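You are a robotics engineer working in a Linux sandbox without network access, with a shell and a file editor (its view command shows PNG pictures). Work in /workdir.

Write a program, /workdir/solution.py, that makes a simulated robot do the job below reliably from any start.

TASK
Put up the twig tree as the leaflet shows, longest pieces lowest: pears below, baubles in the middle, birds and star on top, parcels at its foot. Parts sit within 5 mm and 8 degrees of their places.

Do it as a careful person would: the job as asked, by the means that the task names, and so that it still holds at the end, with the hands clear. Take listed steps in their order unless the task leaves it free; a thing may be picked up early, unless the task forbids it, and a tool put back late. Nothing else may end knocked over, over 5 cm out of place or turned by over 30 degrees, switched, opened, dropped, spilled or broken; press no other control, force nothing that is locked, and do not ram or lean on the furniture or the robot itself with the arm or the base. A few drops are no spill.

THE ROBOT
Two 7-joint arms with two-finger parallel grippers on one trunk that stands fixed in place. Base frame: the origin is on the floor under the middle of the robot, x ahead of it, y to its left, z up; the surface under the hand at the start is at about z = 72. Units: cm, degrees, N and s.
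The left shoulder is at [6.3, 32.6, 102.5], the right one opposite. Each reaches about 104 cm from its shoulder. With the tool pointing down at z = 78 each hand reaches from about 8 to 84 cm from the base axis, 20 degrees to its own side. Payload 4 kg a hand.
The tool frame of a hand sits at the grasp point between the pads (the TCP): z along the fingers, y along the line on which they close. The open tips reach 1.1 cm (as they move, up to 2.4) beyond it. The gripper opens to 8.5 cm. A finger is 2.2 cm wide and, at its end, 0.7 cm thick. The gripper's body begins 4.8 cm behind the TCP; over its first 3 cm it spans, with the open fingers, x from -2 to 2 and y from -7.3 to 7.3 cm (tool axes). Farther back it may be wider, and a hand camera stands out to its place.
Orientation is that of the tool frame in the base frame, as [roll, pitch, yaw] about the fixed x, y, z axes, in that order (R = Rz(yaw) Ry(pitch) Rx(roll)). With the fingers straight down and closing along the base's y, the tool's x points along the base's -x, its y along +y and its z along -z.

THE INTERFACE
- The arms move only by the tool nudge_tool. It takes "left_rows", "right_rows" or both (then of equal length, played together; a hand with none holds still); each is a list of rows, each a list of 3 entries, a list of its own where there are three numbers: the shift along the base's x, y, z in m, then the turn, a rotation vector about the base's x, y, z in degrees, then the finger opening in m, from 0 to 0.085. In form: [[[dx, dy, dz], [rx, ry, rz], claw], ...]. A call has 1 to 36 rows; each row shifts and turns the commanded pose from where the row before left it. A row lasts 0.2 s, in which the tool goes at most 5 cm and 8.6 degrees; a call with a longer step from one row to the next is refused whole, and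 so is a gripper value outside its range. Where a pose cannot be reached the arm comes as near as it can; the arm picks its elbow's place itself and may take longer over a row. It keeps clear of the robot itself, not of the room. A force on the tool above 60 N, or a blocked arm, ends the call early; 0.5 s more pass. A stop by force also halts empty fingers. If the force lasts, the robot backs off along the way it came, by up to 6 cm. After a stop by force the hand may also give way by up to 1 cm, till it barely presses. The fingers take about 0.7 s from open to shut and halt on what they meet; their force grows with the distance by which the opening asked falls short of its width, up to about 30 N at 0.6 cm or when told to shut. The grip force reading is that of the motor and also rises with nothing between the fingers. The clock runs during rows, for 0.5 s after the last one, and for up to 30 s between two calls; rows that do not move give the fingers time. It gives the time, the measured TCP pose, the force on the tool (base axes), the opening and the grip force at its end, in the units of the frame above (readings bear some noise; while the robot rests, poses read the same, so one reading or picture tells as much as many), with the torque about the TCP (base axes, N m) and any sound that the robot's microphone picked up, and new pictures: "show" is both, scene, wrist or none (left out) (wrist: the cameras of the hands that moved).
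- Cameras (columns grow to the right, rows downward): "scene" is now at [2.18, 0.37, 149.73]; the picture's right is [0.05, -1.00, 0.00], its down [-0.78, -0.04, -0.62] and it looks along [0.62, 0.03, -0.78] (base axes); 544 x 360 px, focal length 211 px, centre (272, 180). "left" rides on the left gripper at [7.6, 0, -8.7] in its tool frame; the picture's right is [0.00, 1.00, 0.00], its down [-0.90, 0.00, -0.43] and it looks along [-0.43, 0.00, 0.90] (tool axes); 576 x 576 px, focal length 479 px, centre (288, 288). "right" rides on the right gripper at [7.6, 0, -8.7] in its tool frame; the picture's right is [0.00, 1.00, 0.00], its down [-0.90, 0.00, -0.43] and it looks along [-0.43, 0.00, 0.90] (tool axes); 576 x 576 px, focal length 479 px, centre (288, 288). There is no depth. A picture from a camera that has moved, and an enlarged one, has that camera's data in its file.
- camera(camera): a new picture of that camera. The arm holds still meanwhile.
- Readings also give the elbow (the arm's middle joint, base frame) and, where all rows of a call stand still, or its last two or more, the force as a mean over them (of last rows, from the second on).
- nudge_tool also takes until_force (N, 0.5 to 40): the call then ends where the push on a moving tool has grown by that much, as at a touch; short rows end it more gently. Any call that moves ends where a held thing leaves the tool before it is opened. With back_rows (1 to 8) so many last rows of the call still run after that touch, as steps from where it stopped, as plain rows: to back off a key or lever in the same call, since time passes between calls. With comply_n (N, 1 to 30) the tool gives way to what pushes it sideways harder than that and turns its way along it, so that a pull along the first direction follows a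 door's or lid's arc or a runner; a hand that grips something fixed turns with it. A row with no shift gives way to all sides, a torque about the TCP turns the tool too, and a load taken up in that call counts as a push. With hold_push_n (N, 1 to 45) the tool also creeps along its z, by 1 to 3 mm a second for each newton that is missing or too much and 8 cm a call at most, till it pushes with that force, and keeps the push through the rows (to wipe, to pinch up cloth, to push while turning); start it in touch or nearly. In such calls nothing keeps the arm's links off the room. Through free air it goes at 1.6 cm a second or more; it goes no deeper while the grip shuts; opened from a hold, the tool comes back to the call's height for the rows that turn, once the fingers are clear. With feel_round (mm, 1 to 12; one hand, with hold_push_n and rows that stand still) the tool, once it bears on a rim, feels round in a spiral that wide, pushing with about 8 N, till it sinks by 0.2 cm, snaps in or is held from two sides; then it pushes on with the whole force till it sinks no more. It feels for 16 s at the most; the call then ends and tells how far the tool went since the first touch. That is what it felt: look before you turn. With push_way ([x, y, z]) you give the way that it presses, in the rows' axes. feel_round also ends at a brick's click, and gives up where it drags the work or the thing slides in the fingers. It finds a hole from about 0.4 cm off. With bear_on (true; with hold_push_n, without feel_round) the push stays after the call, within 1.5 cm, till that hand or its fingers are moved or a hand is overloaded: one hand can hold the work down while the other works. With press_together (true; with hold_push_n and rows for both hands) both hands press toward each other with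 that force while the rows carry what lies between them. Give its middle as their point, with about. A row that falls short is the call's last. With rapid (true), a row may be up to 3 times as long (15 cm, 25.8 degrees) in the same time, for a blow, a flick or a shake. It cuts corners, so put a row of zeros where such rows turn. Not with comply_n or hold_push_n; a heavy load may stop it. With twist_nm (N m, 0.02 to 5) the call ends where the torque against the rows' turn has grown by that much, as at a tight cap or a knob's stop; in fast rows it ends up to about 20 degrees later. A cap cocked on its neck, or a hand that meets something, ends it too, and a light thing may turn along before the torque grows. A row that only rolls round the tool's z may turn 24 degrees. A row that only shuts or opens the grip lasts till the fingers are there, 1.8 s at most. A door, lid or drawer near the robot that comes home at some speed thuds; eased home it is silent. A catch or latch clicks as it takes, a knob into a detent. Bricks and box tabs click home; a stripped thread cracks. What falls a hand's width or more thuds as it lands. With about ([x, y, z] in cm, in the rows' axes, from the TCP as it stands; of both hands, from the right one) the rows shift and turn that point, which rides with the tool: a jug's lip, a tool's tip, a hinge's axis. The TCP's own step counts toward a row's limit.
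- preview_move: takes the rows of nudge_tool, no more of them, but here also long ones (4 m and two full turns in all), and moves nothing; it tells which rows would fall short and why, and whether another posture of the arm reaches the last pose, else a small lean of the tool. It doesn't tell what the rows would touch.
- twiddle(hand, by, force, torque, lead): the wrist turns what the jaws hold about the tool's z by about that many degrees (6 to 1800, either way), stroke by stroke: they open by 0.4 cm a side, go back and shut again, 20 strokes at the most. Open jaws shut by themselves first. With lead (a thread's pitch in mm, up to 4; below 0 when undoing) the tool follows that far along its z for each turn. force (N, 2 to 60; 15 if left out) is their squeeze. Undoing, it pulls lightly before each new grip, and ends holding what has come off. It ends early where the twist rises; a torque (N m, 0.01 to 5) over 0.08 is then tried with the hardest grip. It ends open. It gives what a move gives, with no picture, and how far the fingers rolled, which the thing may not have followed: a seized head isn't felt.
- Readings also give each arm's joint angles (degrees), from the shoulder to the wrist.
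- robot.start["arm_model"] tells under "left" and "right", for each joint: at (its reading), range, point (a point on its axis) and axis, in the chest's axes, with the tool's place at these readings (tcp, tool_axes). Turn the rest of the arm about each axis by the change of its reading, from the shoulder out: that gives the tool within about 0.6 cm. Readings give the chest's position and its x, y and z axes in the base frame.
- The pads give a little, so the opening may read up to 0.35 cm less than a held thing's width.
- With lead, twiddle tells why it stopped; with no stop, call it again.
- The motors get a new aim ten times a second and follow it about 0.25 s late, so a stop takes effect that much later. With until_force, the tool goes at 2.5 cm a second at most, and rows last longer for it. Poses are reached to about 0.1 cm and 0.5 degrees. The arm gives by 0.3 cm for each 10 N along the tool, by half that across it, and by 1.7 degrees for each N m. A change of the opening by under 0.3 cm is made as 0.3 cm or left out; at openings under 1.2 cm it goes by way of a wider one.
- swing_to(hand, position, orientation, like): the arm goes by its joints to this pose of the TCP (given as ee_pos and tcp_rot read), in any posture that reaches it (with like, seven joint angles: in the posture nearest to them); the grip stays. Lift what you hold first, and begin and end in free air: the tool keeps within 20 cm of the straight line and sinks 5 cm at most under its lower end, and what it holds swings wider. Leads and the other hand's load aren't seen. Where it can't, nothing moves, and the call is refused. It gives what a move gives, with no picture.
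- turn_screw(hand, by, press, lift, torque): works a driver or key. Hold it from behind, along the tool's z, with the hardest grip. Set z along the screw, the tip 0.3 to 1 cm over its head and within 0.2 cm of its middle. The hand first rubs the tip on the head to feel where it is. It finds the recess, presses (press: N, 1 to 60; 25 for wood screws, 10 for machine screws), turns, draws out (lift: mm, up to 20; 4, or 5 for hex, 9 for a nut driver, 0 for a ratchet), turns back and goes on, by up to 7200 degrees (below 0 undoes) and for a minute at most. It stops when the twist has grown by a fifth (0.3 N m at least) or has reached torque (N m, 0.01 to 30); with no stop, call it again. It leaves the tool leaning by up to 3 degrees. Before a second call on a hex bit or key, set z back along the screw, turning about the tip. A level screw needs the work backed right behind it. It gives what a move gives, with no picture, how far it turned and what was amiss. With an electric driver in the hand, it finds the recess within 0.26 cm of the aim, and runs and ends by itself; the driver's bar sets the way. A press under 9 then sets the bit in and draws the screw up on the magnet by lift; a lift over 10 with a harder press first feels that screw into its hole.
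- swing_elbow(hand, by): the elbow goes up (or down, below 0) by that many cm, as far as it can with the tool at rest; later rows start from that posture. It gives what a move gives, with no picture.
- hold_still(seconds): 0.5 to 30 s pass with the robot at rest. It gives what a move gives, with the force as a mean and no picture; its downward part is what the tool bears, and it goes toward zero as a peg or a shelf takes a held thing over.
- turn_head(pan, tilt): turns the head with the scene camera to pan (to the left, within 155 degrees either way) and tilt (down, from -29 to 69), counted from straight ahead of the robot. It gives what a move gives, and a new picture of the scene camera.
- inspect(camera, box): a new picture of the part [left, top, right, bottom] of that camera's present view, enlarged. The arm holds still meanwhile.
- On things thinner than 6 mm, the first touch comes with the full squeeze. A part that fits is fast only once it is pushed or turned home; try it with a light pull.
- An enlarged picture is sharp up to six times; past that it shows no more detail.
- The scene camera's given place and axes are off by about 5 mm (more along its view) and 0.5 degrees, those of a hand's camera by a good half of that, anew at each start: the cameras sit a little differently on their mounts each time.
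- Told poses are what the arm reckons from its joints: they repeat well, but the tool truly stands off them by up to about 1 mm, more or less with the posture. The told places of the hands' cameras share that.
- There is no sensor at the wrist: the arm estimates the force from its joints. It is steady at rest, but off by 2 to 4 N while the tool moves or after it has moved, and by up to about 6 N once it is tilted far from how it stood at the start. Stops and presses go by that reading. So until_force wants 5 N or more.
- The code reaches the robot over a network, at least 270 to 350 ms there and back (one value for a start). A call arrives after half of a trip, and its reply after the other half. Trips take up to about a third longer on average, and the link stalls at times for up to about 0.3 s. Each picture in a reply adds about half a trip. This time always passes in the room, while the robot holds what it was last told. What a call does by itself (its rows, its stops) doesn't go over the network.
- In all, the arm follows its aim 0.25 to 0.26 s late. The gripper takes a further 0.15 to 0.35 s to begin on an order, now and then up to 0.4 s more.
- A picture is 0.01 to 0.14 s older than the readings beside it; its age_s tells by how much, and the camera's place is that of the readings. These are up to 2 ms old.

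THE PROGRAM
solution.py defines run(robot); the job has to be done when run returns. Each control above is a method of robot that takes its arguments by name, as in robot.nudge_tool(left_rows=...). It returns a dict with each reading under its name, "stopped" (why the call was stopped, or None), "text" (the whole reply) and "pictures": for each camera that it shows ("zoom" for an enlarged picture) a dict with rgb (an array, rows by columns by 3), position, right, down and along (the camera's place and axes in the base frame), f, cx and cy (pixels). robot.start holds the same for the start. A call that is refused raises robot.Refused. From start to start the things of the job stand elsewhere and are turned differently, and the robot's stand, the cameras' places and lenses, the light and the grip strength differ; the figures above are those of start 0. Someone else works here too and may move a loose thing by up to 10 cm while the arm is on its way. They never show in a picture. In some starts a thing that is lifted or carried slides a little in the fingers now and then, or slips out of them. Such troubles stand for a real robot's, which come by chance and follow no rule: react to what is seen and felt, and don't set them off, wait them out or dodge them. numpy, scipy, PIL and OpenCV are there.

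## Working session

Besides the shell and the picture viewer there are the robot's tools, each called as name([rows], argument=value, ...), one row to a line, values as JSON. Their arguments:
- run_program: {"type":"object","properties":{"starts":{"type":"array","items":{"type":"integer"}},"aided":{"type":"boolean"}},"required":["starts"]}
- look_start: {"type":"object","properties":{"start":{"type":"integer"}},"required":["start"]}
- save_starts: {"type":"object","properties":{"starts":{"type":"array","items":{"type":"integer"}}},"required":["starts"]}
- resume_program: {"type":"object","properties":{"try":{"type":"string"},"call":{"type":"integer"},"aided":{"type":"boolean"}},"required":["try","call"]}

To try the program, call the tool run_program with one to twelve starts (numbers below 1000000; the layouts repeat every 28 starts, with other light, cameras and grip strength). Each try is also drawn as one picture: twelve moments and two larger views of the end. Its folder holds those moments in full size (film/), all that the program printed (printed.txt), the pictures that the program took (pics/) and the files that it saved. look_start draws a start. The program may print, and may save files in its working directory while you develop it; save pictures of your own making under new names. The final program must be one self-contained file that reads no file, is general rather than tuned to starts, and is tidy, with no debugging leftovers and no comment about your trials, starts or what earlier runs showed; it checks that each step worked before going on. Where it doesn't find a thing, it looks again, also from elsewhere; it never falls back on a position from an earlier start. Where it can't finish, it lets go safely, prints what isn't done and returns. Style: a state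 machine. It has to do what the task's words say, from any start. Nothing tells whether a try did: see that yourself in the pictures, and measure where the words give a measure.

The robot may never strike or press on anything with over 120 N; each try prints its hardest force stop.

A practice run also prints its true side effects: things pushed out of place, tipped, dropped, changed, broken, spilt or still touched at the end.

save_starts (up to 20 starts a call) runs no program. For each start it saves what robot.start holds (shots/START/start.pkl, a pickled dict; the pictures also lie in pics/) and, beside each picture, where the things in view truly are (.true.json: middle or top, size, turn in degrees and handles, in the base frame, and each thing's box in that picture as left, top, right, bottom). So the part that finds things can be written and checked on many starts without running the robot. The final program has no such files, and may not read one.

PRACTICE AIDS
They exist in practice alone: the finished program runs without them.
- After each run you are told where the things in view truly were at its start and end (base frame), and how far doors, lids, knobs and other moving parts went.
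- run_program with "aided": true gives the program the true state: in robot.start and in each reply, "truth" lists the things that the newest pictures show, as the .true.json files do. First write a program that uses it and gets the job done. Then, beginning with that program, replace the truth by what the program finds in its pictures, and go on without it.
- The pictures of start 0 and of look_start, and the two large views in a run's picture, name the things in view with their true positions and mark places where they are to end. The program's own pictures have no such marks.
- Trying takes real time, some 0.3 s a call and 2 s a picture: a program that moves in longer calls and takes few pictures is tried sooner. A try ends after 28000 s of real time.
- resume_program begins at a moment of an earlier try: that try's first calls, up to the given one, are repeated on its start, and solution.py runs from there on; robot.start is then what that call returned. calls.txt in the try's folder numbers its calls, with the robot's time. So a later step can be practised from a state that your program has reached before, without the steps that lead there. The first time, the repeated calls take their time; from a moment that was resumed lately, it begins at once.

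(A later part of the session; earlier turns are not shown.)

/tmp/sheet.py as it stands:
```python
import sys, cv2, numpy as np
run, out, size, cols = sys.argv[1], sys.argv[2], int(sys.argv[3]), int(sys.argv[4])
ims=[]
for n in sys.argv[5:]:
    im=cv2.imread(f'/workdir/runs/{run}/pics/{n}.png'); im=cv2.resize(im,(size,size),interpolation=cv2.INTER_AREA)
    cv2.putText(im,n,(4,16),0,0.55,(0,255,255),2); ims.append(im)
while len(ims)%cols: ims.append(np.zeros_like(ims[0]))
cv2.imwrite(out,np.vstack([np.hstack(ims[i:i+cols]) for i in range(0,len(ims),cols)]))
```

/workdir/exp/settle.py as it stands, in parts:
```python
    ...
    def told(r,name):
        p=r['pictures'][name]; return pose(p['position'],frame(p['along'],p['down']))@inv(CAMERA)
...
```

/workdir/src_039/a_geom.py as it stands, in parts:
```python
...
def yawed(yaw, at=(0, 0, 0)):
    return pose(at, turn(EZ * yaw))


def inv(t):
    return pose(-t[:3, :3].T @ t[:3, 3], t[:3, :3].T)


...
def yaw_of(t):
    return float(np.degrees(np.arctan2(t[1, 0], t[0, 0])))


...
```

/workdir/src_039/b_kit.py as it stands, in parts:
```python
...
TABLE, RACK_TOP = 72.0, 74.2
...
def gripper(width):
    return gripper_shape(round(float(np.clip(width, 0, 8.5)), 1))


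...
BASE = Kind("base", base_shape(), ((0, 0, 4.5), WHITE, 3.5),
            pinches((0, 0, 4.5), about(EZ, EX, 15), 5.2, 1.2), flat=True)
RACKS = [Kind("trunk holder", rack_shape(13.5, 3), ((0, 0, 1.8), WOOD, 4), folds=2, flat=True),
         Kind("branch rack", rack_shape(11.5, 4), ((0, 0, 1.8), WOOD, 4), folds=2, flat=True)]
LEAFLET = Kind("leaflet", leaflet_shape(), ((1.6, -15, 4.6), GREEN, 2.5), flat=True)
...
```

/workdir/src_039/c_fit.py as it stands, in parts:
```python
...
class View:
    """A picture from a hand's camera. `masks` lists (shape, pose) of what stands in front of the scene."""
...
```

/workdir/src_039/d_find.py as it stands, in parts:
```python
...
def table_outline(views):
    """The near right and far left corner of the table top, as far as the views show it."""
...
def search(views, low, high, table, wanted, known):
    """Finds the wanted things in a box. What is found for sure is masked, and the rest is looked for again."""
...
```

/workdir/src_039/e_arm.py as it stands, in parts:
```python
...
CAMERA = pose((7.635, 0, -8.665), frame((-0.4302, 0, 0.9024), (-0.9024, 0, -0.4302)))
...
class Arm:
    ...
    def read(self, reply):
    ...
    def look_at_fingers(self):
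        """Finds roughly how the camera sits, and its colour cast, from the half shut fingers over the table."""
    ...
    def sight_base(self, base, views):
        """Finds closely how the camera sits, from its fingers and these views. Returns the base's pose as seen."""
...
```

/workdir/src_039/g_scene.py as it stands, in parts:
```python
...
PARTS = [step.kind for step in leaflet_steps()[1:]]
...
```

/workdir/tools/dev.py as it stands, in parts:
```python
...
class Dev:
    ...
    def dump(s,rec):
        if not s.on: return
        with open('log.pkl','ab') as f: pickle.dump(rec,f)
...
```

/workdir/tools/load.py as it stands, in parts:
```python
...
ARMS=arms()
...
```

View /tmp/e1.png

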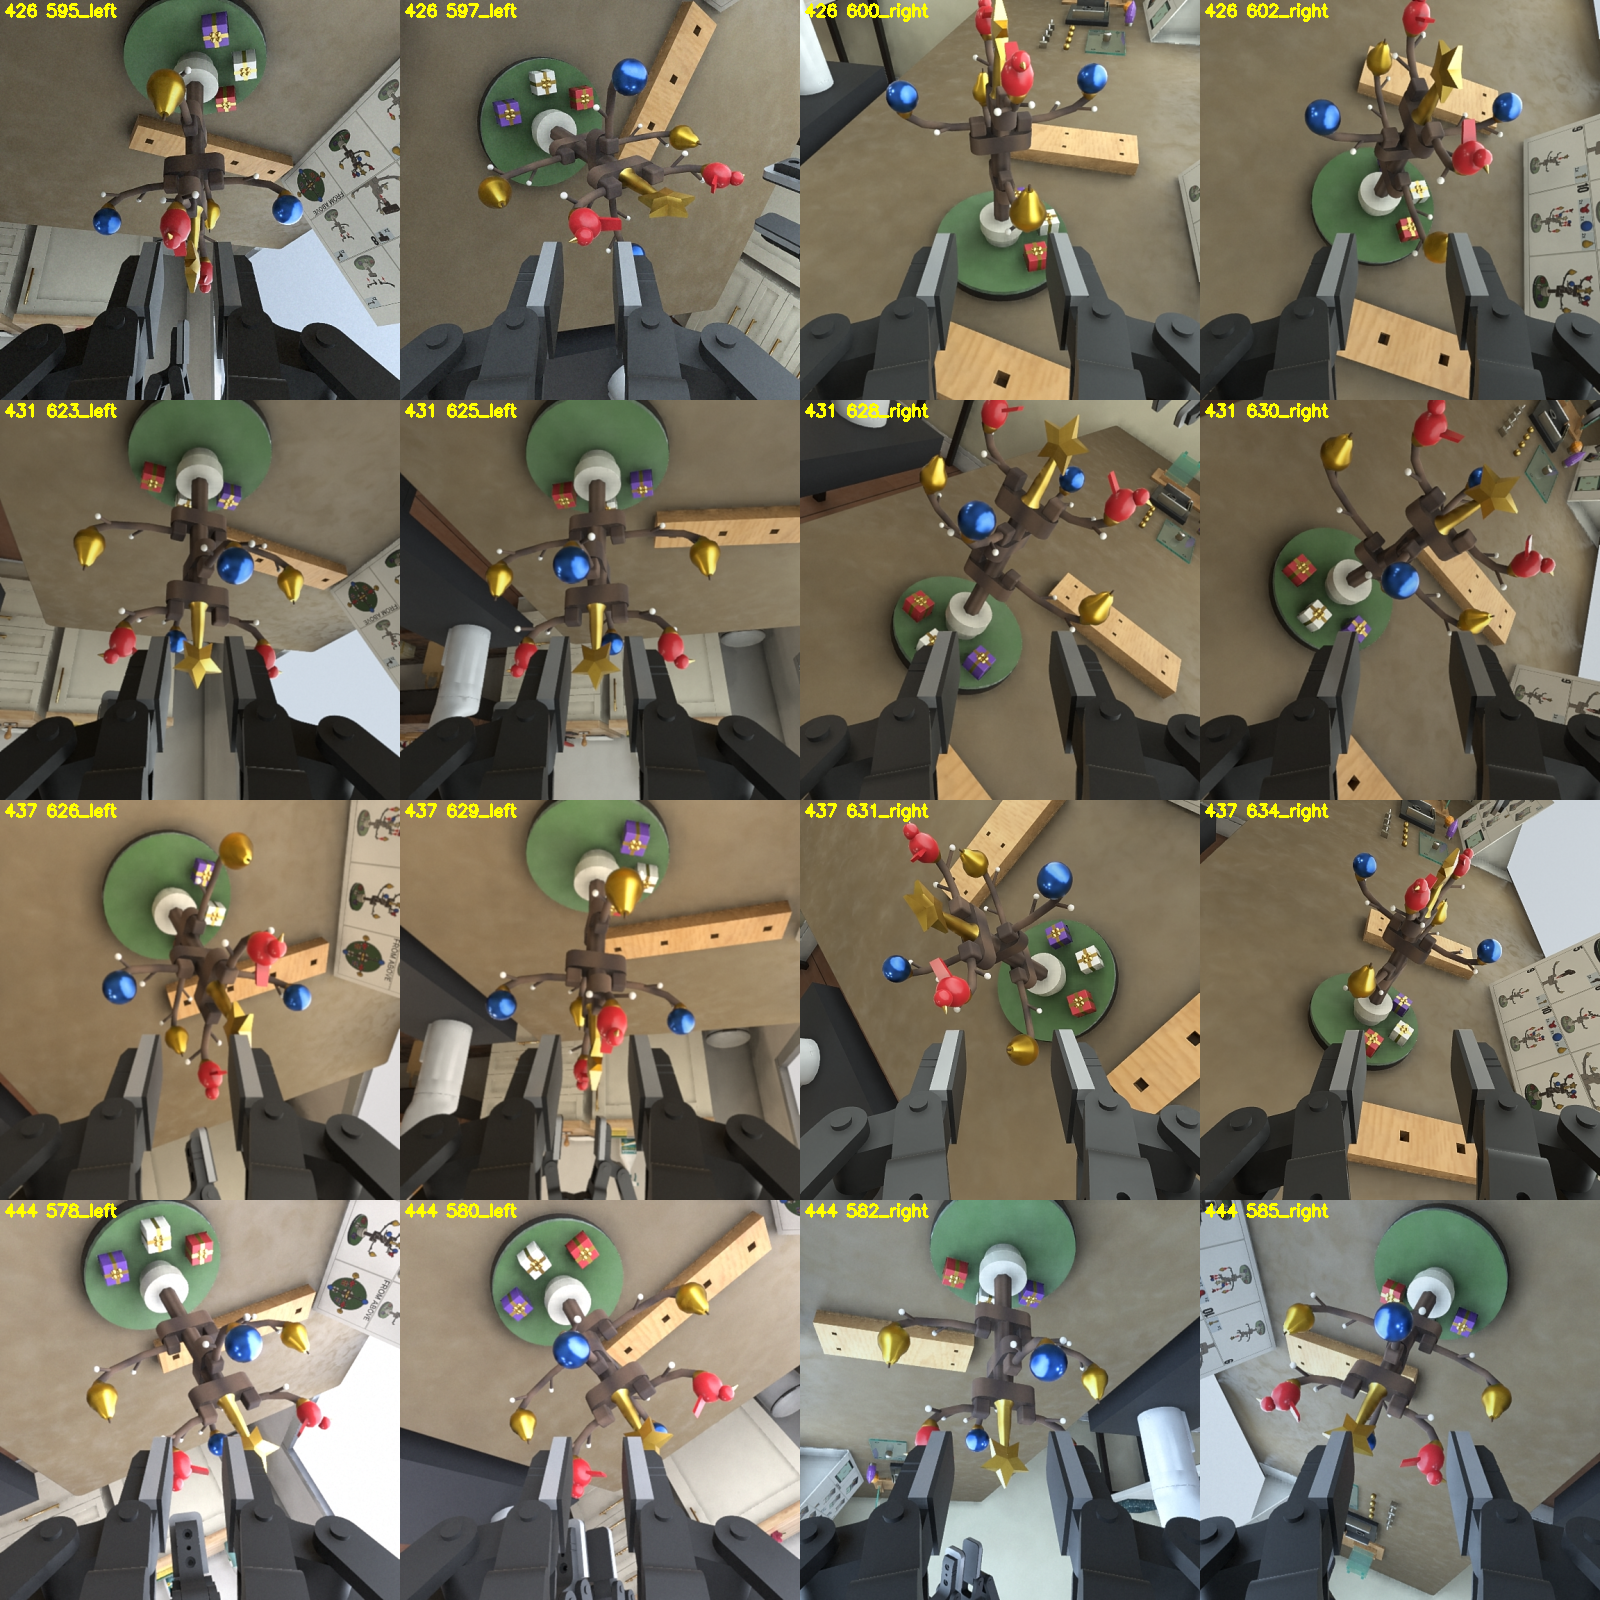

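View /tmp/e2.png

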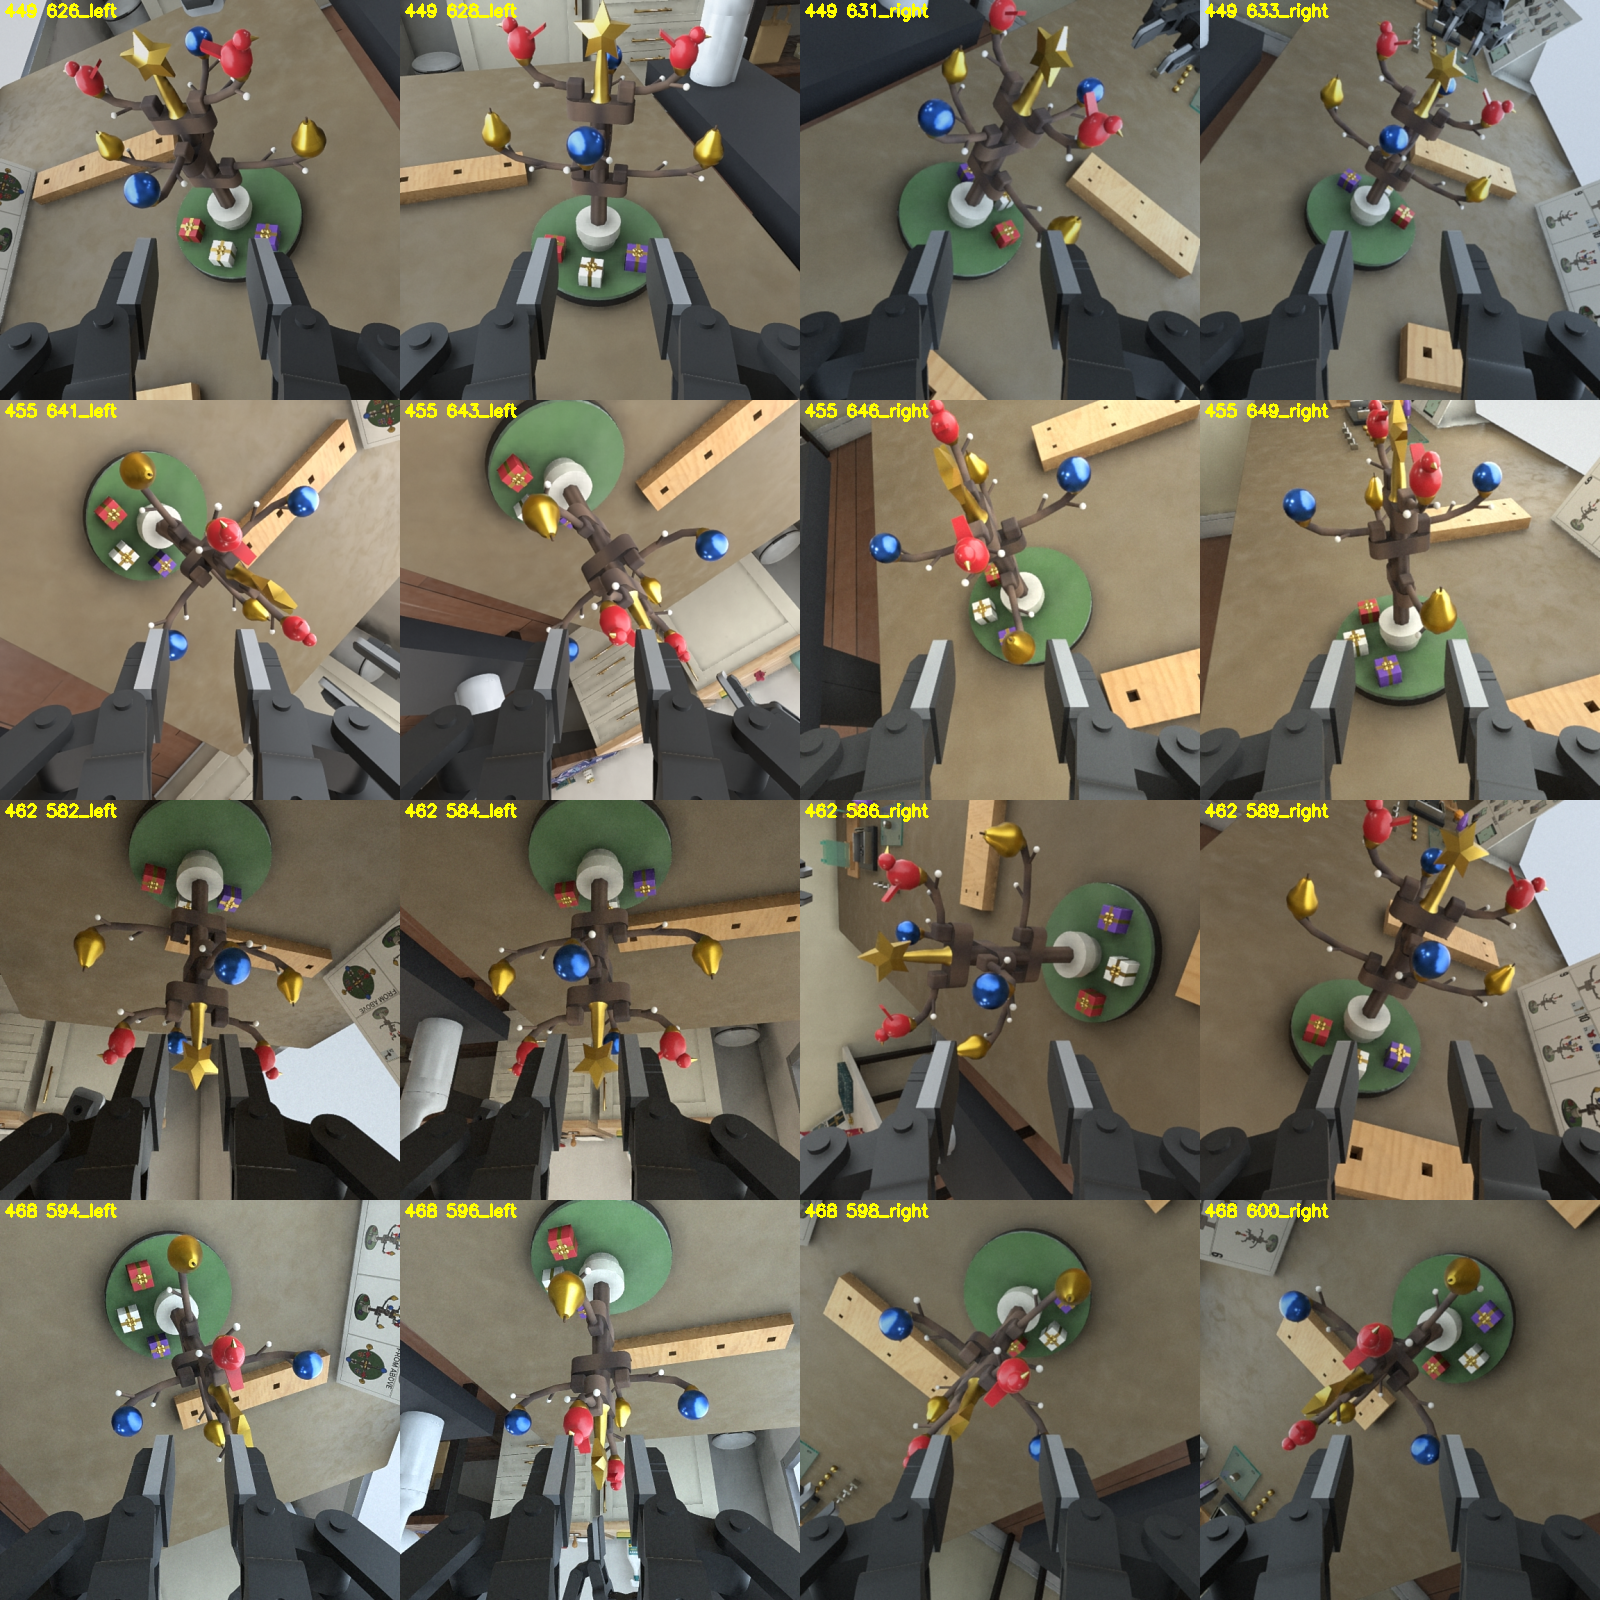

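View /tmp/e3.png

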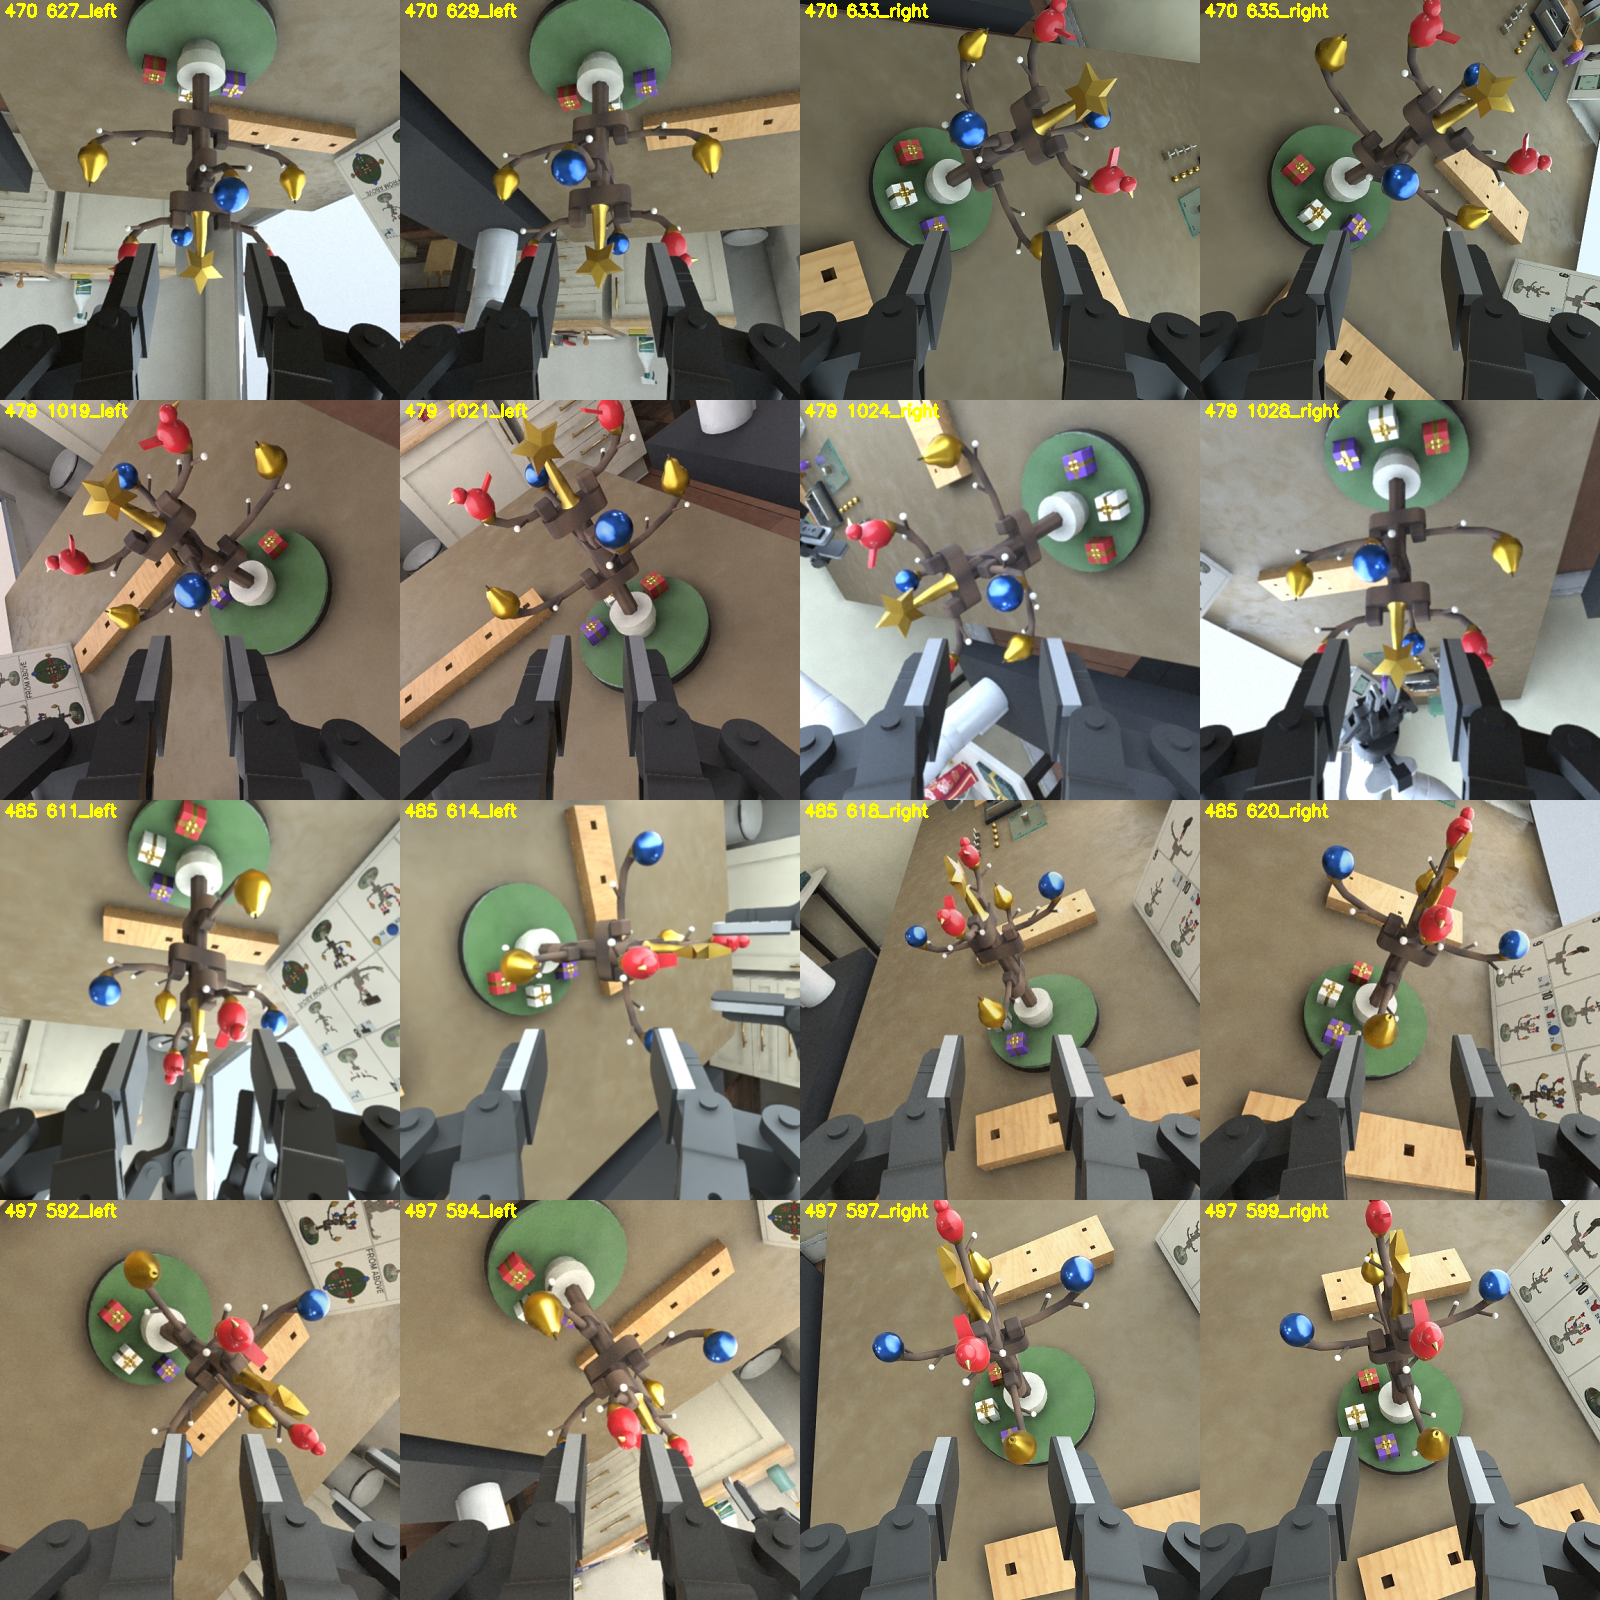

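```bash
cd /workdir; sed -n 505,553p solution.py; sed -n 560,580p solution.py; sed -n 625,706p solution.py; sed -n 935,952p solution.py; sed -n 1250,1296p solution.py; sed -n 1425,1486p solution.py; sed -n 1650,1730p solution.py
```

```text
    by_the_tail = [hold._replace(tool=shifted(hold.tool, 0.6 * bearing(180, 34))) for hold in by_the_tail]
    return ornament_holds(1.0, 2.1, (0, -25, 25)) + lengthwise + by_the_tail


class Kind:
    """A sort of thing. `anchor` is (point, paint, width) of a lump to find it by; `folds` is how often it
    repeats in a turn about z (0: it is round); a `flat` one always stands on the table."""

    def __init__(self, name, shape, anchor, holds=(), folds=1, flat=False):
        self.name, self.shape, self.folds, self.flat, self._holds = name, shape, folds, flat, holds
        self.anchor = (np.array(anchor[0], float),) + anchor[1:]
        self.twins = np.array([yawed(360 * k / (folds or 12)) for k in range(folds or 12)])
        probes, paints = [], []
        for points, paint in ((shape.solids[k], shape.paints[k]) for k in shape.firm if shape.paints[k] != PLAIN):
            skin = Shape([(points, paint)]).skin(0.4)
            spread = farthest(skin, int(np.clip(4 * np.linalg.norm(np.ptp(points, axis=0)), 2, 40)))
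            probes += list(spread + 0.2 * unit((points.mean(0) - spread) / np.ptp(points, axis=0) ** 2))
            paints += [paint] * len(spread)
        self.probes, self.probe_paints = np.array(probes, np.float32), np.array(paints)

    def holds(self):
        """The holds in which the hand touches the thing with its pads alone; dearer where it only just does."""
        def room(hold, play):
            return gripper(hold.width + play).heights(apply(inv(hold.tool), self.shape.skin(0.4))).min()

        return [hold._replace(cost=hold.cost + 1.5 * (room(hold, 0.5) < 0.09))
                for hold in self._holds if room(hold, 0.2) > 0.02]

    def firm_holds(self):
        return [hold for hold in self.holds if hold.firm]

    def rests(self):
        """Turns in which it lies steadily on the table, on the sides that let it lie lowest."""
        points, solids = self.shape.points, self.shape.solids
        middle = np.average([solid.mean(0) for solid in solids], 0, [ConvexHull(solid).volume for solid in solids])
        faces, downs = ConvexHull(points - middle).equations, [-EZ]
        for *down, height in faces[np.argsort(-faces[:, 3])]:
            steady = (faces[:, :3] @ down * -height + faces[:, 3]).max() < 1e-3
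            if steady and (self.twins[:, :3, :3] @ down @ np.transpose(downs)).max() < 0.77:
                downs.append(down)
        return [pose(rot=turn(swing_between(down, -EZ))) for down in downs[1:5]]

    def apart(self, a, b):
        """How far two poses of this kind differ, in cm at the worst point."""
        probes = self.probes[::4]
        return min(np.linalg.norm(apply(a @ twin, probes) - apply(b, probes), axis=1).max() for twin in self.twins)


TRUNK_HEIGHTS = {"long": 6.4, "medium": 5.0, "short": 3.6}
BRANCH_LENGTHS = {"long": 7.9, "medium": 6.0, "short": 4.1}
BASE = Kind("base", base_shape(), ((0, 0, 4.5), WHITE, 3.5),
            pinches((0, 0, 4.5), about(EZ, EX, 15), 5.2, 1.2), flat=True)
RACKS = [Kind("trunk holder", rack_shape(13.5, 3), ((0, 0, 1.8), WOOD, 4), folds=2, flat=True),
         Kind("branch rack", rack_shape(11.5, 4), ((0, 0, 1.8), WOOD, 4), folds=2, flat=True)]
LEAFLET = Kind("leaflet", leaflet_shape(), ((1.6, -15, 4.6), GREEN, 2.5), flat=True)
PARCELS = [Kind(f"{name} parcel", parcel_shape(paint), ((0, 0, 1.2), paint, 2), parcel_holds(), 4)
           for name, paint in (("red", RED), ("white", WHITE), ("purple", PURPLE))]
TRUNKS = [Kind(f"{name} trunk piece", trunk_shape(height), ((0, 0, height - 0.9), BARK, 1.5), trunk_holds(height), 2)
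          for name, height in TRUNK_HEIGHTS.items()]
BRANCHES = [Kind(f"{name} branch", branch_shape(length), ((length, 0, 3.3), GOLD, 0.9), branch_holds(length))
            for name, length in BRANCH_LENGTHS.items()]
STAR = Kind("star", star_shape(), ((0, 0, 5.2), GOLD, 1.5), star_holds(), 2)
ORNAMENTS = [Kind("pear", pear_shape(), ((0, 0, 1.3), GOLD, 1.8), ornament_holds(1.0, 2.76), 0),
             Kind("bauble", bauble_shape(), ((0, 0, 1.1), BLUE, 1.8), ornament_holds(1.05, 2.6), 0),
             Kind("bird", bird_shape(), ((0, 0, 1.2), RED, 1.6), bird_holds())]
SMALL = PARCELS + ORNAMENTS  # These can stand on their foot, and their turn is hard to see from afar.

EDGE_STEP = 0.035
WELL_FITTED, CONFIRMED, DOUBTFUL = 0.62, 0.5, 0.4  # Shares of an outline that lie on edges.
GLIMPSE = 25  # Fewer points of an outline tell nothing.
CONTRAST = np.array([[0.3, 0.45, 0.25], [2.2, -2.2, 0.0], [0.0, 1.6, -1.6]], np.float32)


class View:
    """A picture from a hand's camera. `masks` lists (shape, pose) of what stands in front of the scene."""

    def __init__(self, picture, hand):
        self.rgb = np.ascontiguousarray(picture["rgb"], np.uint8)
        self.told = pose(picture["position"], frame(picture["along"], picture["down"]))
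        self.pose = hand.corrected(self.told)
        self.f = float(picture["f"])
        self.centre = np.array([picture["cx"] - 0.5, picture["cy"] - 0.5])
        self.size = np.array(self.rgb.shape[1::-1])
        self.hand, self.masks, self._levels = hand, [], {}

    @property
    def eye(self):
        return self.pose[:3, 3]

    def local(self, points):
        return (points - self.eye) @ self.pose[:3, :3]

    def project(self, points):
        p = self.local(np.asarray(points, float))
        return self.centre + self.f * p[..., :2] / np.maximum(p[..., 2:], 0.1)

    def inside(self, pixels, border=2):
        return ((pixels >= border) & (pixels < self.size - 1 - border)).all(-1)

    def ray(self, pixels):
        flat = (np.asarray(pixels, float) - self.centre) / self.f
        return unit(np.concatenate([flat, np.ones_like(flat[..., :1])], -1) @ self.pose[:3, :3].T)

    def on_level(self, pixels, z):
        ray = self.ray(pixels)
        return self.eye + ray * (z - self.eye[2]) / np.minimum(ray[..., 2:], -1e-3)

    def scale(self, point):
        """Pixels per cm at this point."""
        return self.f / max(self.local(point)[2], 1.0)

    def level(self, k):
        """The picture, halved k times, in channels that stress changes of hue."""
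        if k not in self._levels:
            if k == 0:
                rooted = np.sqrt(self.rgb.astype(np.float32) * np.float32(1 / 255) + np.float32(0.02))
                self._levels[0] = cv2.GaussianBlur(cv2.transform(rooted, CONTRAST), (0, 0), 0.7)
            else:
                self._levels[k] = cv2.pyrDown(self.level(k - 1))
        return self._levels[k]

    def ridges(self):
        """For eight directions, and for each pixel of the halved picture: how clear an edge runs across it."""
        slopes = np.array([cv2.Sobel(self.level(1), cv2.CV_32F, *order, scale=0.25) for order in ((1, 0), (0, 1))])
        steepest, layers = np.sqrt((slopes ** 2).sum((0, 3))), []
        for normal in (bearing(22.5 * k)[:2] for k in range(8)):
            slope = np.linalg.norm(np.tensordot(normal.astype(np.float32), slopes, 1), axis=2)
            step = np.round(normal[::-1]).astype(int)
            crest = (slope >= np.roll(slope, step, (0, 1))) & (slope >= np.roll(slope, -step, (0, 1)))
            layers.append(255 * crest * (slope > 0.85 * steepest) * slope ** 2 / (slope ** 2 + EDGE_STEP ** 2))
        return np.array(layers).astype(np.uint8)

    def hidden(self, points, others=()):
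        """Which points are covered by the masks or by these other (shape, pose)."""
        return hidden_from(self.eye, points, self.masks + list(others))


def hidden_from(eye, points, solids):
    """Which points these (shape, pose) hide from the eye."""
    covered = np.zeros(len(points), bool)
    sight = unit(points - eye)
    for shape, place in solids:
        near = np.linalg.norm(np.cross(sight, apply(place, shape.centre) - eye), axis=1) < shape.radius
        if near.any():
            back = inv(place)
            covered[near] |= shape.crossings(apply(back, eye), apply(back, points[near])).min(1) < 0.997
    return covered


PLAUSIBLE, LIKELY, SURE = 0.2, 0.35, 0.45  # Merits of a sighting.
SPAN = 67  # The survey covers the table so far to either side.
GLARE = 238  # A pixel this bright in all three colours has lost its tint.
# Paint, weight, then the mean and the spread of (magenta, warmth, brightness), taken against the table's.
PALETTE = [
    (PLAIN, 20, -0.005, 0.015, 0.0, 0.018, 0.03, 0.1), (PLAIN, 8, 0.02, -0.04, 0.1, 0.016, 0.032, 0.12),
    (PLAIN, 6, 0.01, 0.0, -0.3, 0.021, 0.042, 0.2), (PLAIN, 0.5, -0.01, 0.1, -0.8, 0.03, 0.08, 0.4),
    (BARK, 1.4, 0.13, -0.02, -0.3, 0.028, 0.07, 0.25), (BARK, 0.8, 0.12, 0.13, -1.0, 0.04, 0.1, 0.35),
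    (GOLD, 0.3, -0.25, 0.23, 0.45, 0.09, 0.16, 0.2), (GOLD, 0.4, -0.41, 0.7, -0.28, 0.11, 0.17, 0.3),
    (GOLD, 0.4, -0.88, 1.4, -0.72, 0.2, 0.25, 0.3),
    (WHITE, 1, 0.06, -0.23, 0.6, 0.035, 0.04, 0.2), (WHITE, 1, 0.0, -0.14, -0.03, 0.045, 0.045, 0.22),
    (RED, 0.3, 1.3, 0.9, -0.63, 0.25, 0.2, 0.35), (RED, 0.3, 0.85, 0.44, 0.06, 0.2, 0.15, 0.25),
    (BLUE, 0.2, 0.01, -0.88, 0.36, 0.08, 0.2, 0.2), (BLUE, 0.3, 0.03, -1.37, -0.69, 0.1, 0.28, 0.4),
    (PURPLE, 0.3, 1.0, -0.6, -0.2, 0.2, 0.1, 0.5),
    (GREEN, 2, -0.52, -0.19, -0.15, 0.09, 0.05, 0.2), (GREEN, 0.3, -0.4, -0.15, -0.7, 0.15, 0.08, 0.4),
    (WOOD, 2, -0.035, 0.2, 0.4, 0.025, 0.055, 0.13), (WOOD, 0.4, -0.13, 0.04, 0.44, 0.05, 0.07, 0.09),
    (WOOD, 0.5, -0.06, 0.36, -0.23, 0.03, 0.08, 0.3), (BLACK, 1, 0.07, -0.33, -0.5, 0.04, 0.05, 0.35),
class Arm:
    """One arm with its hand and camera. `mount` is how the camera sits otherwise than it is told to,
    and `offset` how far the whole hand stands off its told place."""

    def __init__(self, robot, name):
        self.robot, self.name = robot, name
        self.side = 1 if name == "left" else -1
        model = robot.start["arm_model"][name]
        chest = pose(robot.start["chest position"], np.transpose(robot.start["chest axes"]))
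        self.rest_joints = np.array(model["at"], float)
        self.rest_points, self.rest_axes = apply(chest, model["point"]), unit(model["axis"]) @ chest[:3, :3].T
        self.rest_tool = chest @ pose(model["tcp"], frame(model["tool_axes"][2], model["tool_axes"][1]))
        self.skews = np.cross(np.eye(3), self.rest_axes[:, None])
        self.shoulder = self.rest_points[1]
        self.mount, self.offset = np.eye(4), np.zeros(3)
        self.other = self.load = self.hold = self.fingers = self.table_tint = None
        self.bias, self.sightings = np.zeros(3), 0
        self.read(robot.start)
        self.agree_with(View(robot.start["pictures"][name], self))
        self.opening = min(self.width, 8.5)

    def read(self, reply):
        def reading(key):
            return np.array(reply[f"{self.name}_{key}"], float)

        rot = Rotation.from_euler("xyz", reading("tcp_rot"), degrees=True).as_matrix()
        self.tool = pose(reading("ee_pos") + self.bias + self.offset, rot)
        self.joints = reading("joint angles")
        self.width = float(reading("width"))

    def corrected(self, camera):
        return shifted(camera @ self.mount, self.offset)

    def agree_with(self, view):
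        """Takes the tool's pose from a new picture's camera, and learns the steady bias of the readings from that."""
        tool = shifted(view.told @ inv(CAMERA), self.offset)
        self.sightings += 1
        self.bias = self.bias + (tool - self.tool)[:3, 3] / min(self.sightings, 8)
        self.tool = tool

    @property
    def home(self):
        """Where the hand waits, out of the way; with a load it stays over the table."""
        spot = (42, 41 * self.side, 104) if self.load else (40, 54 * self.side, 104)
        return pose(spot, turn(EY * -8) @ turn(EZ * -90 * self.side) @ DOWN)

    @property
        if not self.usual:
            raise Trouble(f"the {self.name} elbow has swung the wrong way")

    def masks(self):
        """This arm as (shape, pose), for what it hides in a picture."""
        elbow, wrist = self.chain(self.joints)[1][[3, 5]]
        links = [(rod(elbow, wrist, 6, 5.5, 8), BLACK), (rod(wrist, apply(self.tool, (0, 0, -20)), 5.5, 4.5, 8), BLACK)]
        return [(gripper(self.width), self.tool), (Shape(links), np.eye(4))]

    def clouds(self):
        """This arm and its load as something to keep clear of."""
        hand = apply(self.tool, gripper(np.ceil(self.width)).skin(1.2))
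        clouds = [(self.spine(self.tool, self.joints), 7.0), (hand, 0.5)]
        return clouds + [(apply(self.load_pose, self.load.kind.shape.skin(0.45)), 0.3)] if self.load else clouds

    def picture(self, target=None, radius=np.inf):
        """A picture from this hand, enlarged to show `radius` around the target if one is given."""
        zoom, lens = 1, self.robot.start["pictures"][self.name]
        size = len(lens["rgb"])
        if target is not None:
            local = apply(inv(self.tool @ CAMERA @ self.mount), target)
            zoom = max([1] + [z for z in (1.5, 2, 3, 4) if size / z > 2 * radius * lens["f"] / local[2]])
        if zoom > 1:
            side = int(size / zoom)
            corner = np.clip(size / 2 + lens["f"] * local[:2] / local[2] - side / 2, 0, size - side).astype(int)
            shot = self.call("inspect", camera=self.name, box=[*corner.tolist(), *(corner + side).tolist()])
            picture = shot["pictures"]["zoom"]
        else:
            picture = self.call("camera", camera=self.name)["pictures"][self.name]
        view = View(picture, self)
        self.agree_with(view)
        view.masks = [(gripper(self.width), self.tool)] + self.other.masks()
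        return view

    def look_at_fingers(self):
        """Finds roughly how the camera sits, and its colour cast, from the half shut fingers over the table."""
        self.grip(3.0)
        view, found = self.picture(), []
        self.table_tint = np.median(tints(view)[:view.size[1] // 2].reshape(-1, 3), axis=0)
        view.masks, self.fingers = [], Body(finger_shape(self.width), self.tool, [view], FIXED)
        for guess in itertools.product((0, -0.4, 0.4), (0, -0.4, 0.4), (0,)):
            view.pose = view.told @ pose(guess)
            fit([self.fingers], (0.5, 0.3, 0.2, 0.1, 0.05, 0.03), loose=[([view], MOUNT_SLACK)], count=300)
            found.append((self.fingers.score, view.pose))
            if self.fingers.score > 0.88:
                break
        self.mount = inv(view.told) @ max(found, key=lambda pair: pair[0])[1]
        self.grip(8.5)

    def sight_base(self, base, views):
        """Finds closely how the camera sits, from its fingers and these views. Returns the base's pose as seen."""
        [view] = self.fingers.views
        view.pose = view.told @ self.mount
        body = Body(*base.solid, views, (1, 1, 1, 0.1, 0.1, 3))
        [change] = fit([self.fingers, body], (0.6, 0.4, 0.2, 0.1, 0.06, 0.04),
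                       loose=[([view] + views, MOUNT_SLACK)], count=300)
        fit([body], (0.2, 0.1, 0.06), loose=[([each], VIEW_SLACK) for each in views], count=300)
        if sum(hits.mean() > CONFIRMED for hits in body.hits.values()) < 3:
            raise Trouble("the base is not seen well")
        self.mount = self.mount @ change
        return body.pose

# ---------------------------------------------------------------------------

PARTS = [step.kind for step in leaflet_steps()[1:]]
UNSURVEYED = np.array(list(itertools.product(range(28, 108, 4), (-SPAN, SPAN), range(74, 102, 4))), float)
UNSEARCHED = np.array(list(itertools.product(range(28, 108, 4), range(-SPAN, SPAN, 4), [80])), float)


class Thing:
    """A thing: its kind, its pose, and how well the pictures bear that out. While it is held, its pose is stale."""

    def __init__(self, kind, place, merit=0.0, upright=False):
        self.kind, self.pose, self.merit, self.upright = kind, place, merit, upright

    @property
    def solid(self):
        return self.kind.shape, self.pose

    @property
    def centre(self):
        return apply(self.pose, self.kind.shape.centre)

    @property
    def cloud(self):
        spacing, pad = (1.4, 0.6) if self.kind is LEAFLET else (0.7, 0.05) if self.kind.flat else (0.45, 0.05)
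        return apply(self.pose, self.kind.shape.skin(spacing)), pad

    def overlaps(self, other):
        """Whether the two cannot both be there. A peg may be in a socket, and a part some way in the base."""
        def within(a, b):
            inside = b.kind.shape.heights(apply(inv(b.pose) @ a.pose, a.kind.probes)) < 0
            return (inside & (a.kind.probe_paints != STEEL)).mean() > (0.4 if b.kind is BASE else 0.2)

        near = np.linalg.norm(self.centre - other.centre) < self.kind.shape.radius + other.kind.shape.radius
        return near and (within(self, other) or within(other, self))

    def settle(self):
        """Sets it on the table top, or down into the holder, if it seems to be about there."""
        above = apply(self.pose, self.kind.shape.firm_points)[:, 2].min() - TABLE
        if self.upright and abs(self.pose[2, 3] - RACK_TOP) < 0.25:
            self.pose = shifted(self.pose, (RACK_TOP - self.pose[2, 3]) * EZ)
        elif above < 0.3:
            self.pose = shifted(self.pose, -above * EZ)


class Scene:
    """The things that rest on the table, and the steps with the parts that have been seated."""

    def __init__(self):
        self.table, self.things, self.steps = None, [], leaflet_steps()
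        self.poor_spots = collections.defaultdict(list)

    @property
    def base(self):
        return self.steps[0].part

    @property
    def tree(self):
        return [step.part for step in self.steps if step.part]

    @property
    def loose(self):
        return [thing for thing in self.things if not thing.kind.flat and thing not in self.tree]

    def add(self, things):
        for thing in things:
            thing.settle()
            self.things.append(thing)
            if thing.kind is BASE:
                self.steps[0].part = thing

    def open_steps(self):
        """The steps that may be taken next."""
        waiting = [step for step in self.steps if not step.part]
        return [step for step in waiting if step.stage == waiting[0].stage]

    def claim(self):
        """Counts the parts that are found to sit in a place as seated there."""
        for step, part in itertools.product(self.steps[1:], self.loose):
            if not step.part and step.parent.part and part.kind is step.kind and step.takes(part.pose):
                step.part, step.sound = part, True
```

```bash
cd /workdir; cat tools/common.py; sed -n 60,120p tools/load.py; ls src tools; cat tools/build.py; grep -n "SURVEY\|LOOK_AGAIN\|stock" runs/037_start367/out.txt | head -20
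```

```text
import pickle,json,sys,time,glob,os
os.environ.setdefault('OPENBLAS_NUM_THREADS','1')
for _f in sorted(glob.glob('/workdir/src/[a-z]_*.py')):
    exec(compile(open(_f).read(),_f,'exec'))
np.set_printoptions(precision=3,suppress=True,linewidth=170)
def draw(view,items,sz=None,gamma=0.75,spacing=3,others=()):
    im=(255*(view.rgb/255.)**gamma).astype(np.uint8); k=1
    if sz: k=sz/im.shape[0]; im=cv2.resize(im,None,fx=k,fy=k,interpolation=cv2.INTER_AREA if k<1 else cv2.INTER_CUBIC)
    cols=[(0,255,255),(255,0,255),(0,255,0),(255,0,0)]
    for i,(sh,T) in enumerate(items):
        o=Outline(sh,T,view,spacing/k,[x for j,x in enumerate(items) if j!=i]+list(others))
        for p in ((view.project(apply(T,o.points))+0.5)*k-0.5).round().astype(int):
            if 0<=p[0]<im.shape[1] and 0<=p[1]<im.shape[0]: im[p[1],p[0]]=cols[i%4]
    return im
def sheet(ims,cols=4,name='a',labels=None):
    ims=[i.copy() for i in ims]
    if labels:
        for im,l in zip(ims,labels): cv2.putText(im,str(l),(4,14),0,0.45,(255,255,0),1)
    H=max(i.shape[0] for i in ims); W=max(i.shape[1] for i in ims)
    ims=[np.pad(i,((0,H-i.shape[0]),(0,W-i.shape[1]),(0,0))) for i in ims]
    while len(ims)%cols: ims.append(np.zeros_like(ims[0]))
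    cv2.imwrite(f'/workdir/view/{name}.png',np.vstack([np.hstack(ims[i:i+cols]) for i in range(0,len(ims),cols)])[...,::-1])
def triang(views,pix):
    A=np.zeros((3,3));b=np.zeros(3)
    for v,p in zip(views,pix):
        r=v.ray(p); M=np.eye(3)-np.outer(r,r); A+=M; b+=M@v.eye
    X=np.linalg.solve(A,b); return X,[float(np.linalg.norm(np.cross(v.ray(p),X-v.eye)).round(3)) for v,p in zip(views,pix)]
class _Dev:
    def log(s,*a): pass
    def view(s,v): pass
    def dump(s,r): pass
DEV=_Dev()
def crop(view,things,sz=200,pad=1.25,others=()):
    sh,T=things[0]; c=apply(T,sh.centre); r=max(sh.radius*pad,2.2)*view.scale(c); p=view.project(c); k=sz/(2*r)
    M=np.array([[k,0,sz/2-k*p[0]],[0,k,sz/2-k*p[1]]]); im=cv2.warpAffine((255*(view.rgb/255.)**0.75).astype(np.uint8),M,(sz,sz),flags=cv2.INTER_CUBIC if k>1 else cv2.INTER_LINEAR)
    for i,(sh,T) in enumerate(things):
        o=Outline(sh,T,view,3/k,list(others)+[x for j,x in enumerate(things) if j!=i])
        for q in (view.project(apply(T,o.points))*k+M[:,2]).round().astype(int):
            if 0<=q.min() and q.max()<sz: im[q[1],q[0]]=[(0,255,255),(255,0,255),(0,255,0)][i%3]
    return im
src:
a_geom.py
b_kit.py
c_fit.py
d_find.py
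e_arm.py
f_route.py
g_scene.py
h_plan.py
i_work.py
j_job.py

tools:
all.sh
build.py
common.py
detect.py
dev.py
dls.py
drop.py
drop2.py
edit.py
endviews.py
fake.py
fitbase.py
fitbase2.py
fitbr.py
fitbr2.py
fitfing.py
fitrest.py
fitstar.py
gripgrid.py
inject.py
lg.sh
lint.py
load.py
mont.py
plantest.py
shapefit.py
showlog.py
stats.py
surveys.py
train.py
tri1.py
worlds.py
"""python3 tools/build.py [final] [extra files...] -> solution.py"""
import sys,glob,re
args=sys.argv[1:]; final='final' in args; args=[a for a in args if a!='final']
text=''.join(open(f).read().rstrip('\n')+'\n\n\n' for f in sorted(glob.glob('/workdir/src/[a-z]_*.py')))
if final: text=''.join(l for l in text.splitlines(True) if not l.rstrip().endswith('#D'))
else: text+=open('/workdir/tools/dev.py').read()+'\n'+''.join(open(a).read()+'\n' for a in args)
text=text.rstrip('\n')+'\n'
compile(text,'solution.py','exec'); open('/workdir/solution.py','w').write(text); print(len(text.splitlines()),'lines')
4:[8 30s r19 c2] == SURVEY 
52:[94 188s r320 c42] == SURVEY 
330:[368 785s r964 c82] == LOOK_AGAIN short branch
```

```bash
cd /workdir; cat > /tmp/r479.py <<'EOF'
exec(open('/workdir/tools/load.py').read())
import re
RUN='040_start479'
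def pic(n):
    j=json.load(open(f'/workdir/runs/{RUN}/pics/{n}.json'))
    j['rgb']=cv2.imread(f'/workdir/runs/{RUN}/pics/{n}.png')[...,::-1]
    return j
def names(a,b):
    ns=[os.path.basename(f)[:-4] for f in glob.glob(f'/workdir/runs/{RUN}/pics/*.png')]
    ns=[n for n in ns if a<=int(n.split('_')[0])<=b and n.split('_')[1] in('left','right')]
    return sorted(ns,key=lambda n:int(n.split('_')[0]))
def mk(n,width=8.5):
    a=ARMS[n.split('_')[1]]; v=View(pic(n),a); v.tool=v.told@inv(CAMERA); v.masks=[(gripper(width),v.tool)]; v.name=n; return v
for n in('006_left','010_right'):
    a=ARMS[n.split('_')[1]]; v=mk(n,3.0)
    a.picture=lambda v=v:v; a.grip=lambda w:None; a.width=3.0; a.tool=v.tool
    a.look_at_fingers(); print(n,a.fingers.score,a.table_tint,a.mount[:3,3])
S={1:names(17,80),2:names(148,212),3:names(406,461),4:names(476,529),5:names(543,595),6:names(610,666),7:names(681,733)}
if __name__=='__main__':
    V={k:[mk(n) for n in ns] for k,ns in S.items()}
    print({k:len(v) for k,v in V.items()})
    table=table_outline(V[1]); print(table)
    base=search(V[1],(*table[0],73),(*table[1],77.5),table,[BASE],[])[0]
    pl=[ARMS['left'].sight_base(base,[mk(n) for n in names(88,97)]),ARMS['right'].sight_base(base,[mk(n) for n in names(101,114)])]
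    mid=np.r_[np.mean(pl,axis=0)[:2,3],TABLE]
    for a,p in zip(ARMS.values(),pl): a.offset=mid-p[:3,3]
    base.pose=yawed(yaw_of(pl[0]),mid)
    V={k:[mk(n) for n in ns] for k,ns in S.items()}
    flats=search(V[1],(*table[0],73),(*table[1],77.5),table,RACKS,[base]); flats+=search(V[1],(*table[0],73),(*table[1],80),table,[LEAFLET],[base]+flats)
    known=[base]+flats
    t=time.time(); found=search(V[1],(*table[0],72.15),(*table[1],82),table,PARTS,known); print(time.time()-t)
    for f in found: print(f.kind.name,f.centre,round(f.merit,2),f.upright)
    pickle.dump(dict(mounts={k:(a.mount,a.offset) for k,a in ARMS.items()},table=table,known=[(t.kind.name,t.pose,t.merit,t.upright) for t in known],found=[(t.kind.name,t.pose,t.merit,t.upright) for t in found]),open('/tmp/r479.pkl','wb'))
EOF
python3 /tmp/r479.py
```

```text
006_left 0.959318995475769 [-0.029  0.294  4.817] [ 0.111 -0.034  0.393]
010_right 0.9178057909011841 [-0.06   0.117  5.094] [ 0.192 -0.115  0.255]
{1: 24, 2: 28, 3: 24, 4: 24, 5: 24, 6: 24, 7: 24}
[[ 25.5 -67. ]
 [105.   66.5]]
21.69989848136902
bauble [ 85.903 -40.482  73.159] 0.74 True
bird [ 60.315 -38.326  73.412] 0.7 True
bird [ 73.961 -37.873  73.419] 0.67 True
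bauble [ 79.996 -31.236  73.181] 0.67 True
red parcel [ 43.778 -23.908  73.314] 0.65 True
short branch [43.552  2.786 73.151] 0.62 False
medium branch [77.029  5.066 72.987] 0.6 False
long trunk piece [ 71.91  -25.261  76.547] 0.59 True
pear [ 69.247 -36.433  73.891] 0.57 True
short branch [63.867  6.048 73.183] 0.57 False
long branch [55.626 26.299 73.015] 0.56 False
star [ 80.178 -16.26   76.453] 0.55 True
medium trunk piece [ 51.229 -26.493  75.218] 0.55 True
purple parcel [ 54.626 -34.756  73.392] 0.55 True
long branch [54.458  5.369 73.134] 0.55 False
pear [ 70.403 -44.915  73.871] 0.53 True
medium branch [ 57.533 -14.275  73.303] 0.47 False
short trunk piece [ 72.631 -14.987  74.638] 0.41 True
```

```bash
cd /workdir; python3 /tmp/sheet.py 040_start479 /tmp/a.png 300 6 117_left 119_left 121_left 123_left 126_left 128_left 130_right 132_right 214_left 217_left 219_right 222_right 464_left 466_left 468_right 470_right 531_left 533_left 535_right 537_right 598_left 600_left 602_right 604_right
```

```text
(no output)
```

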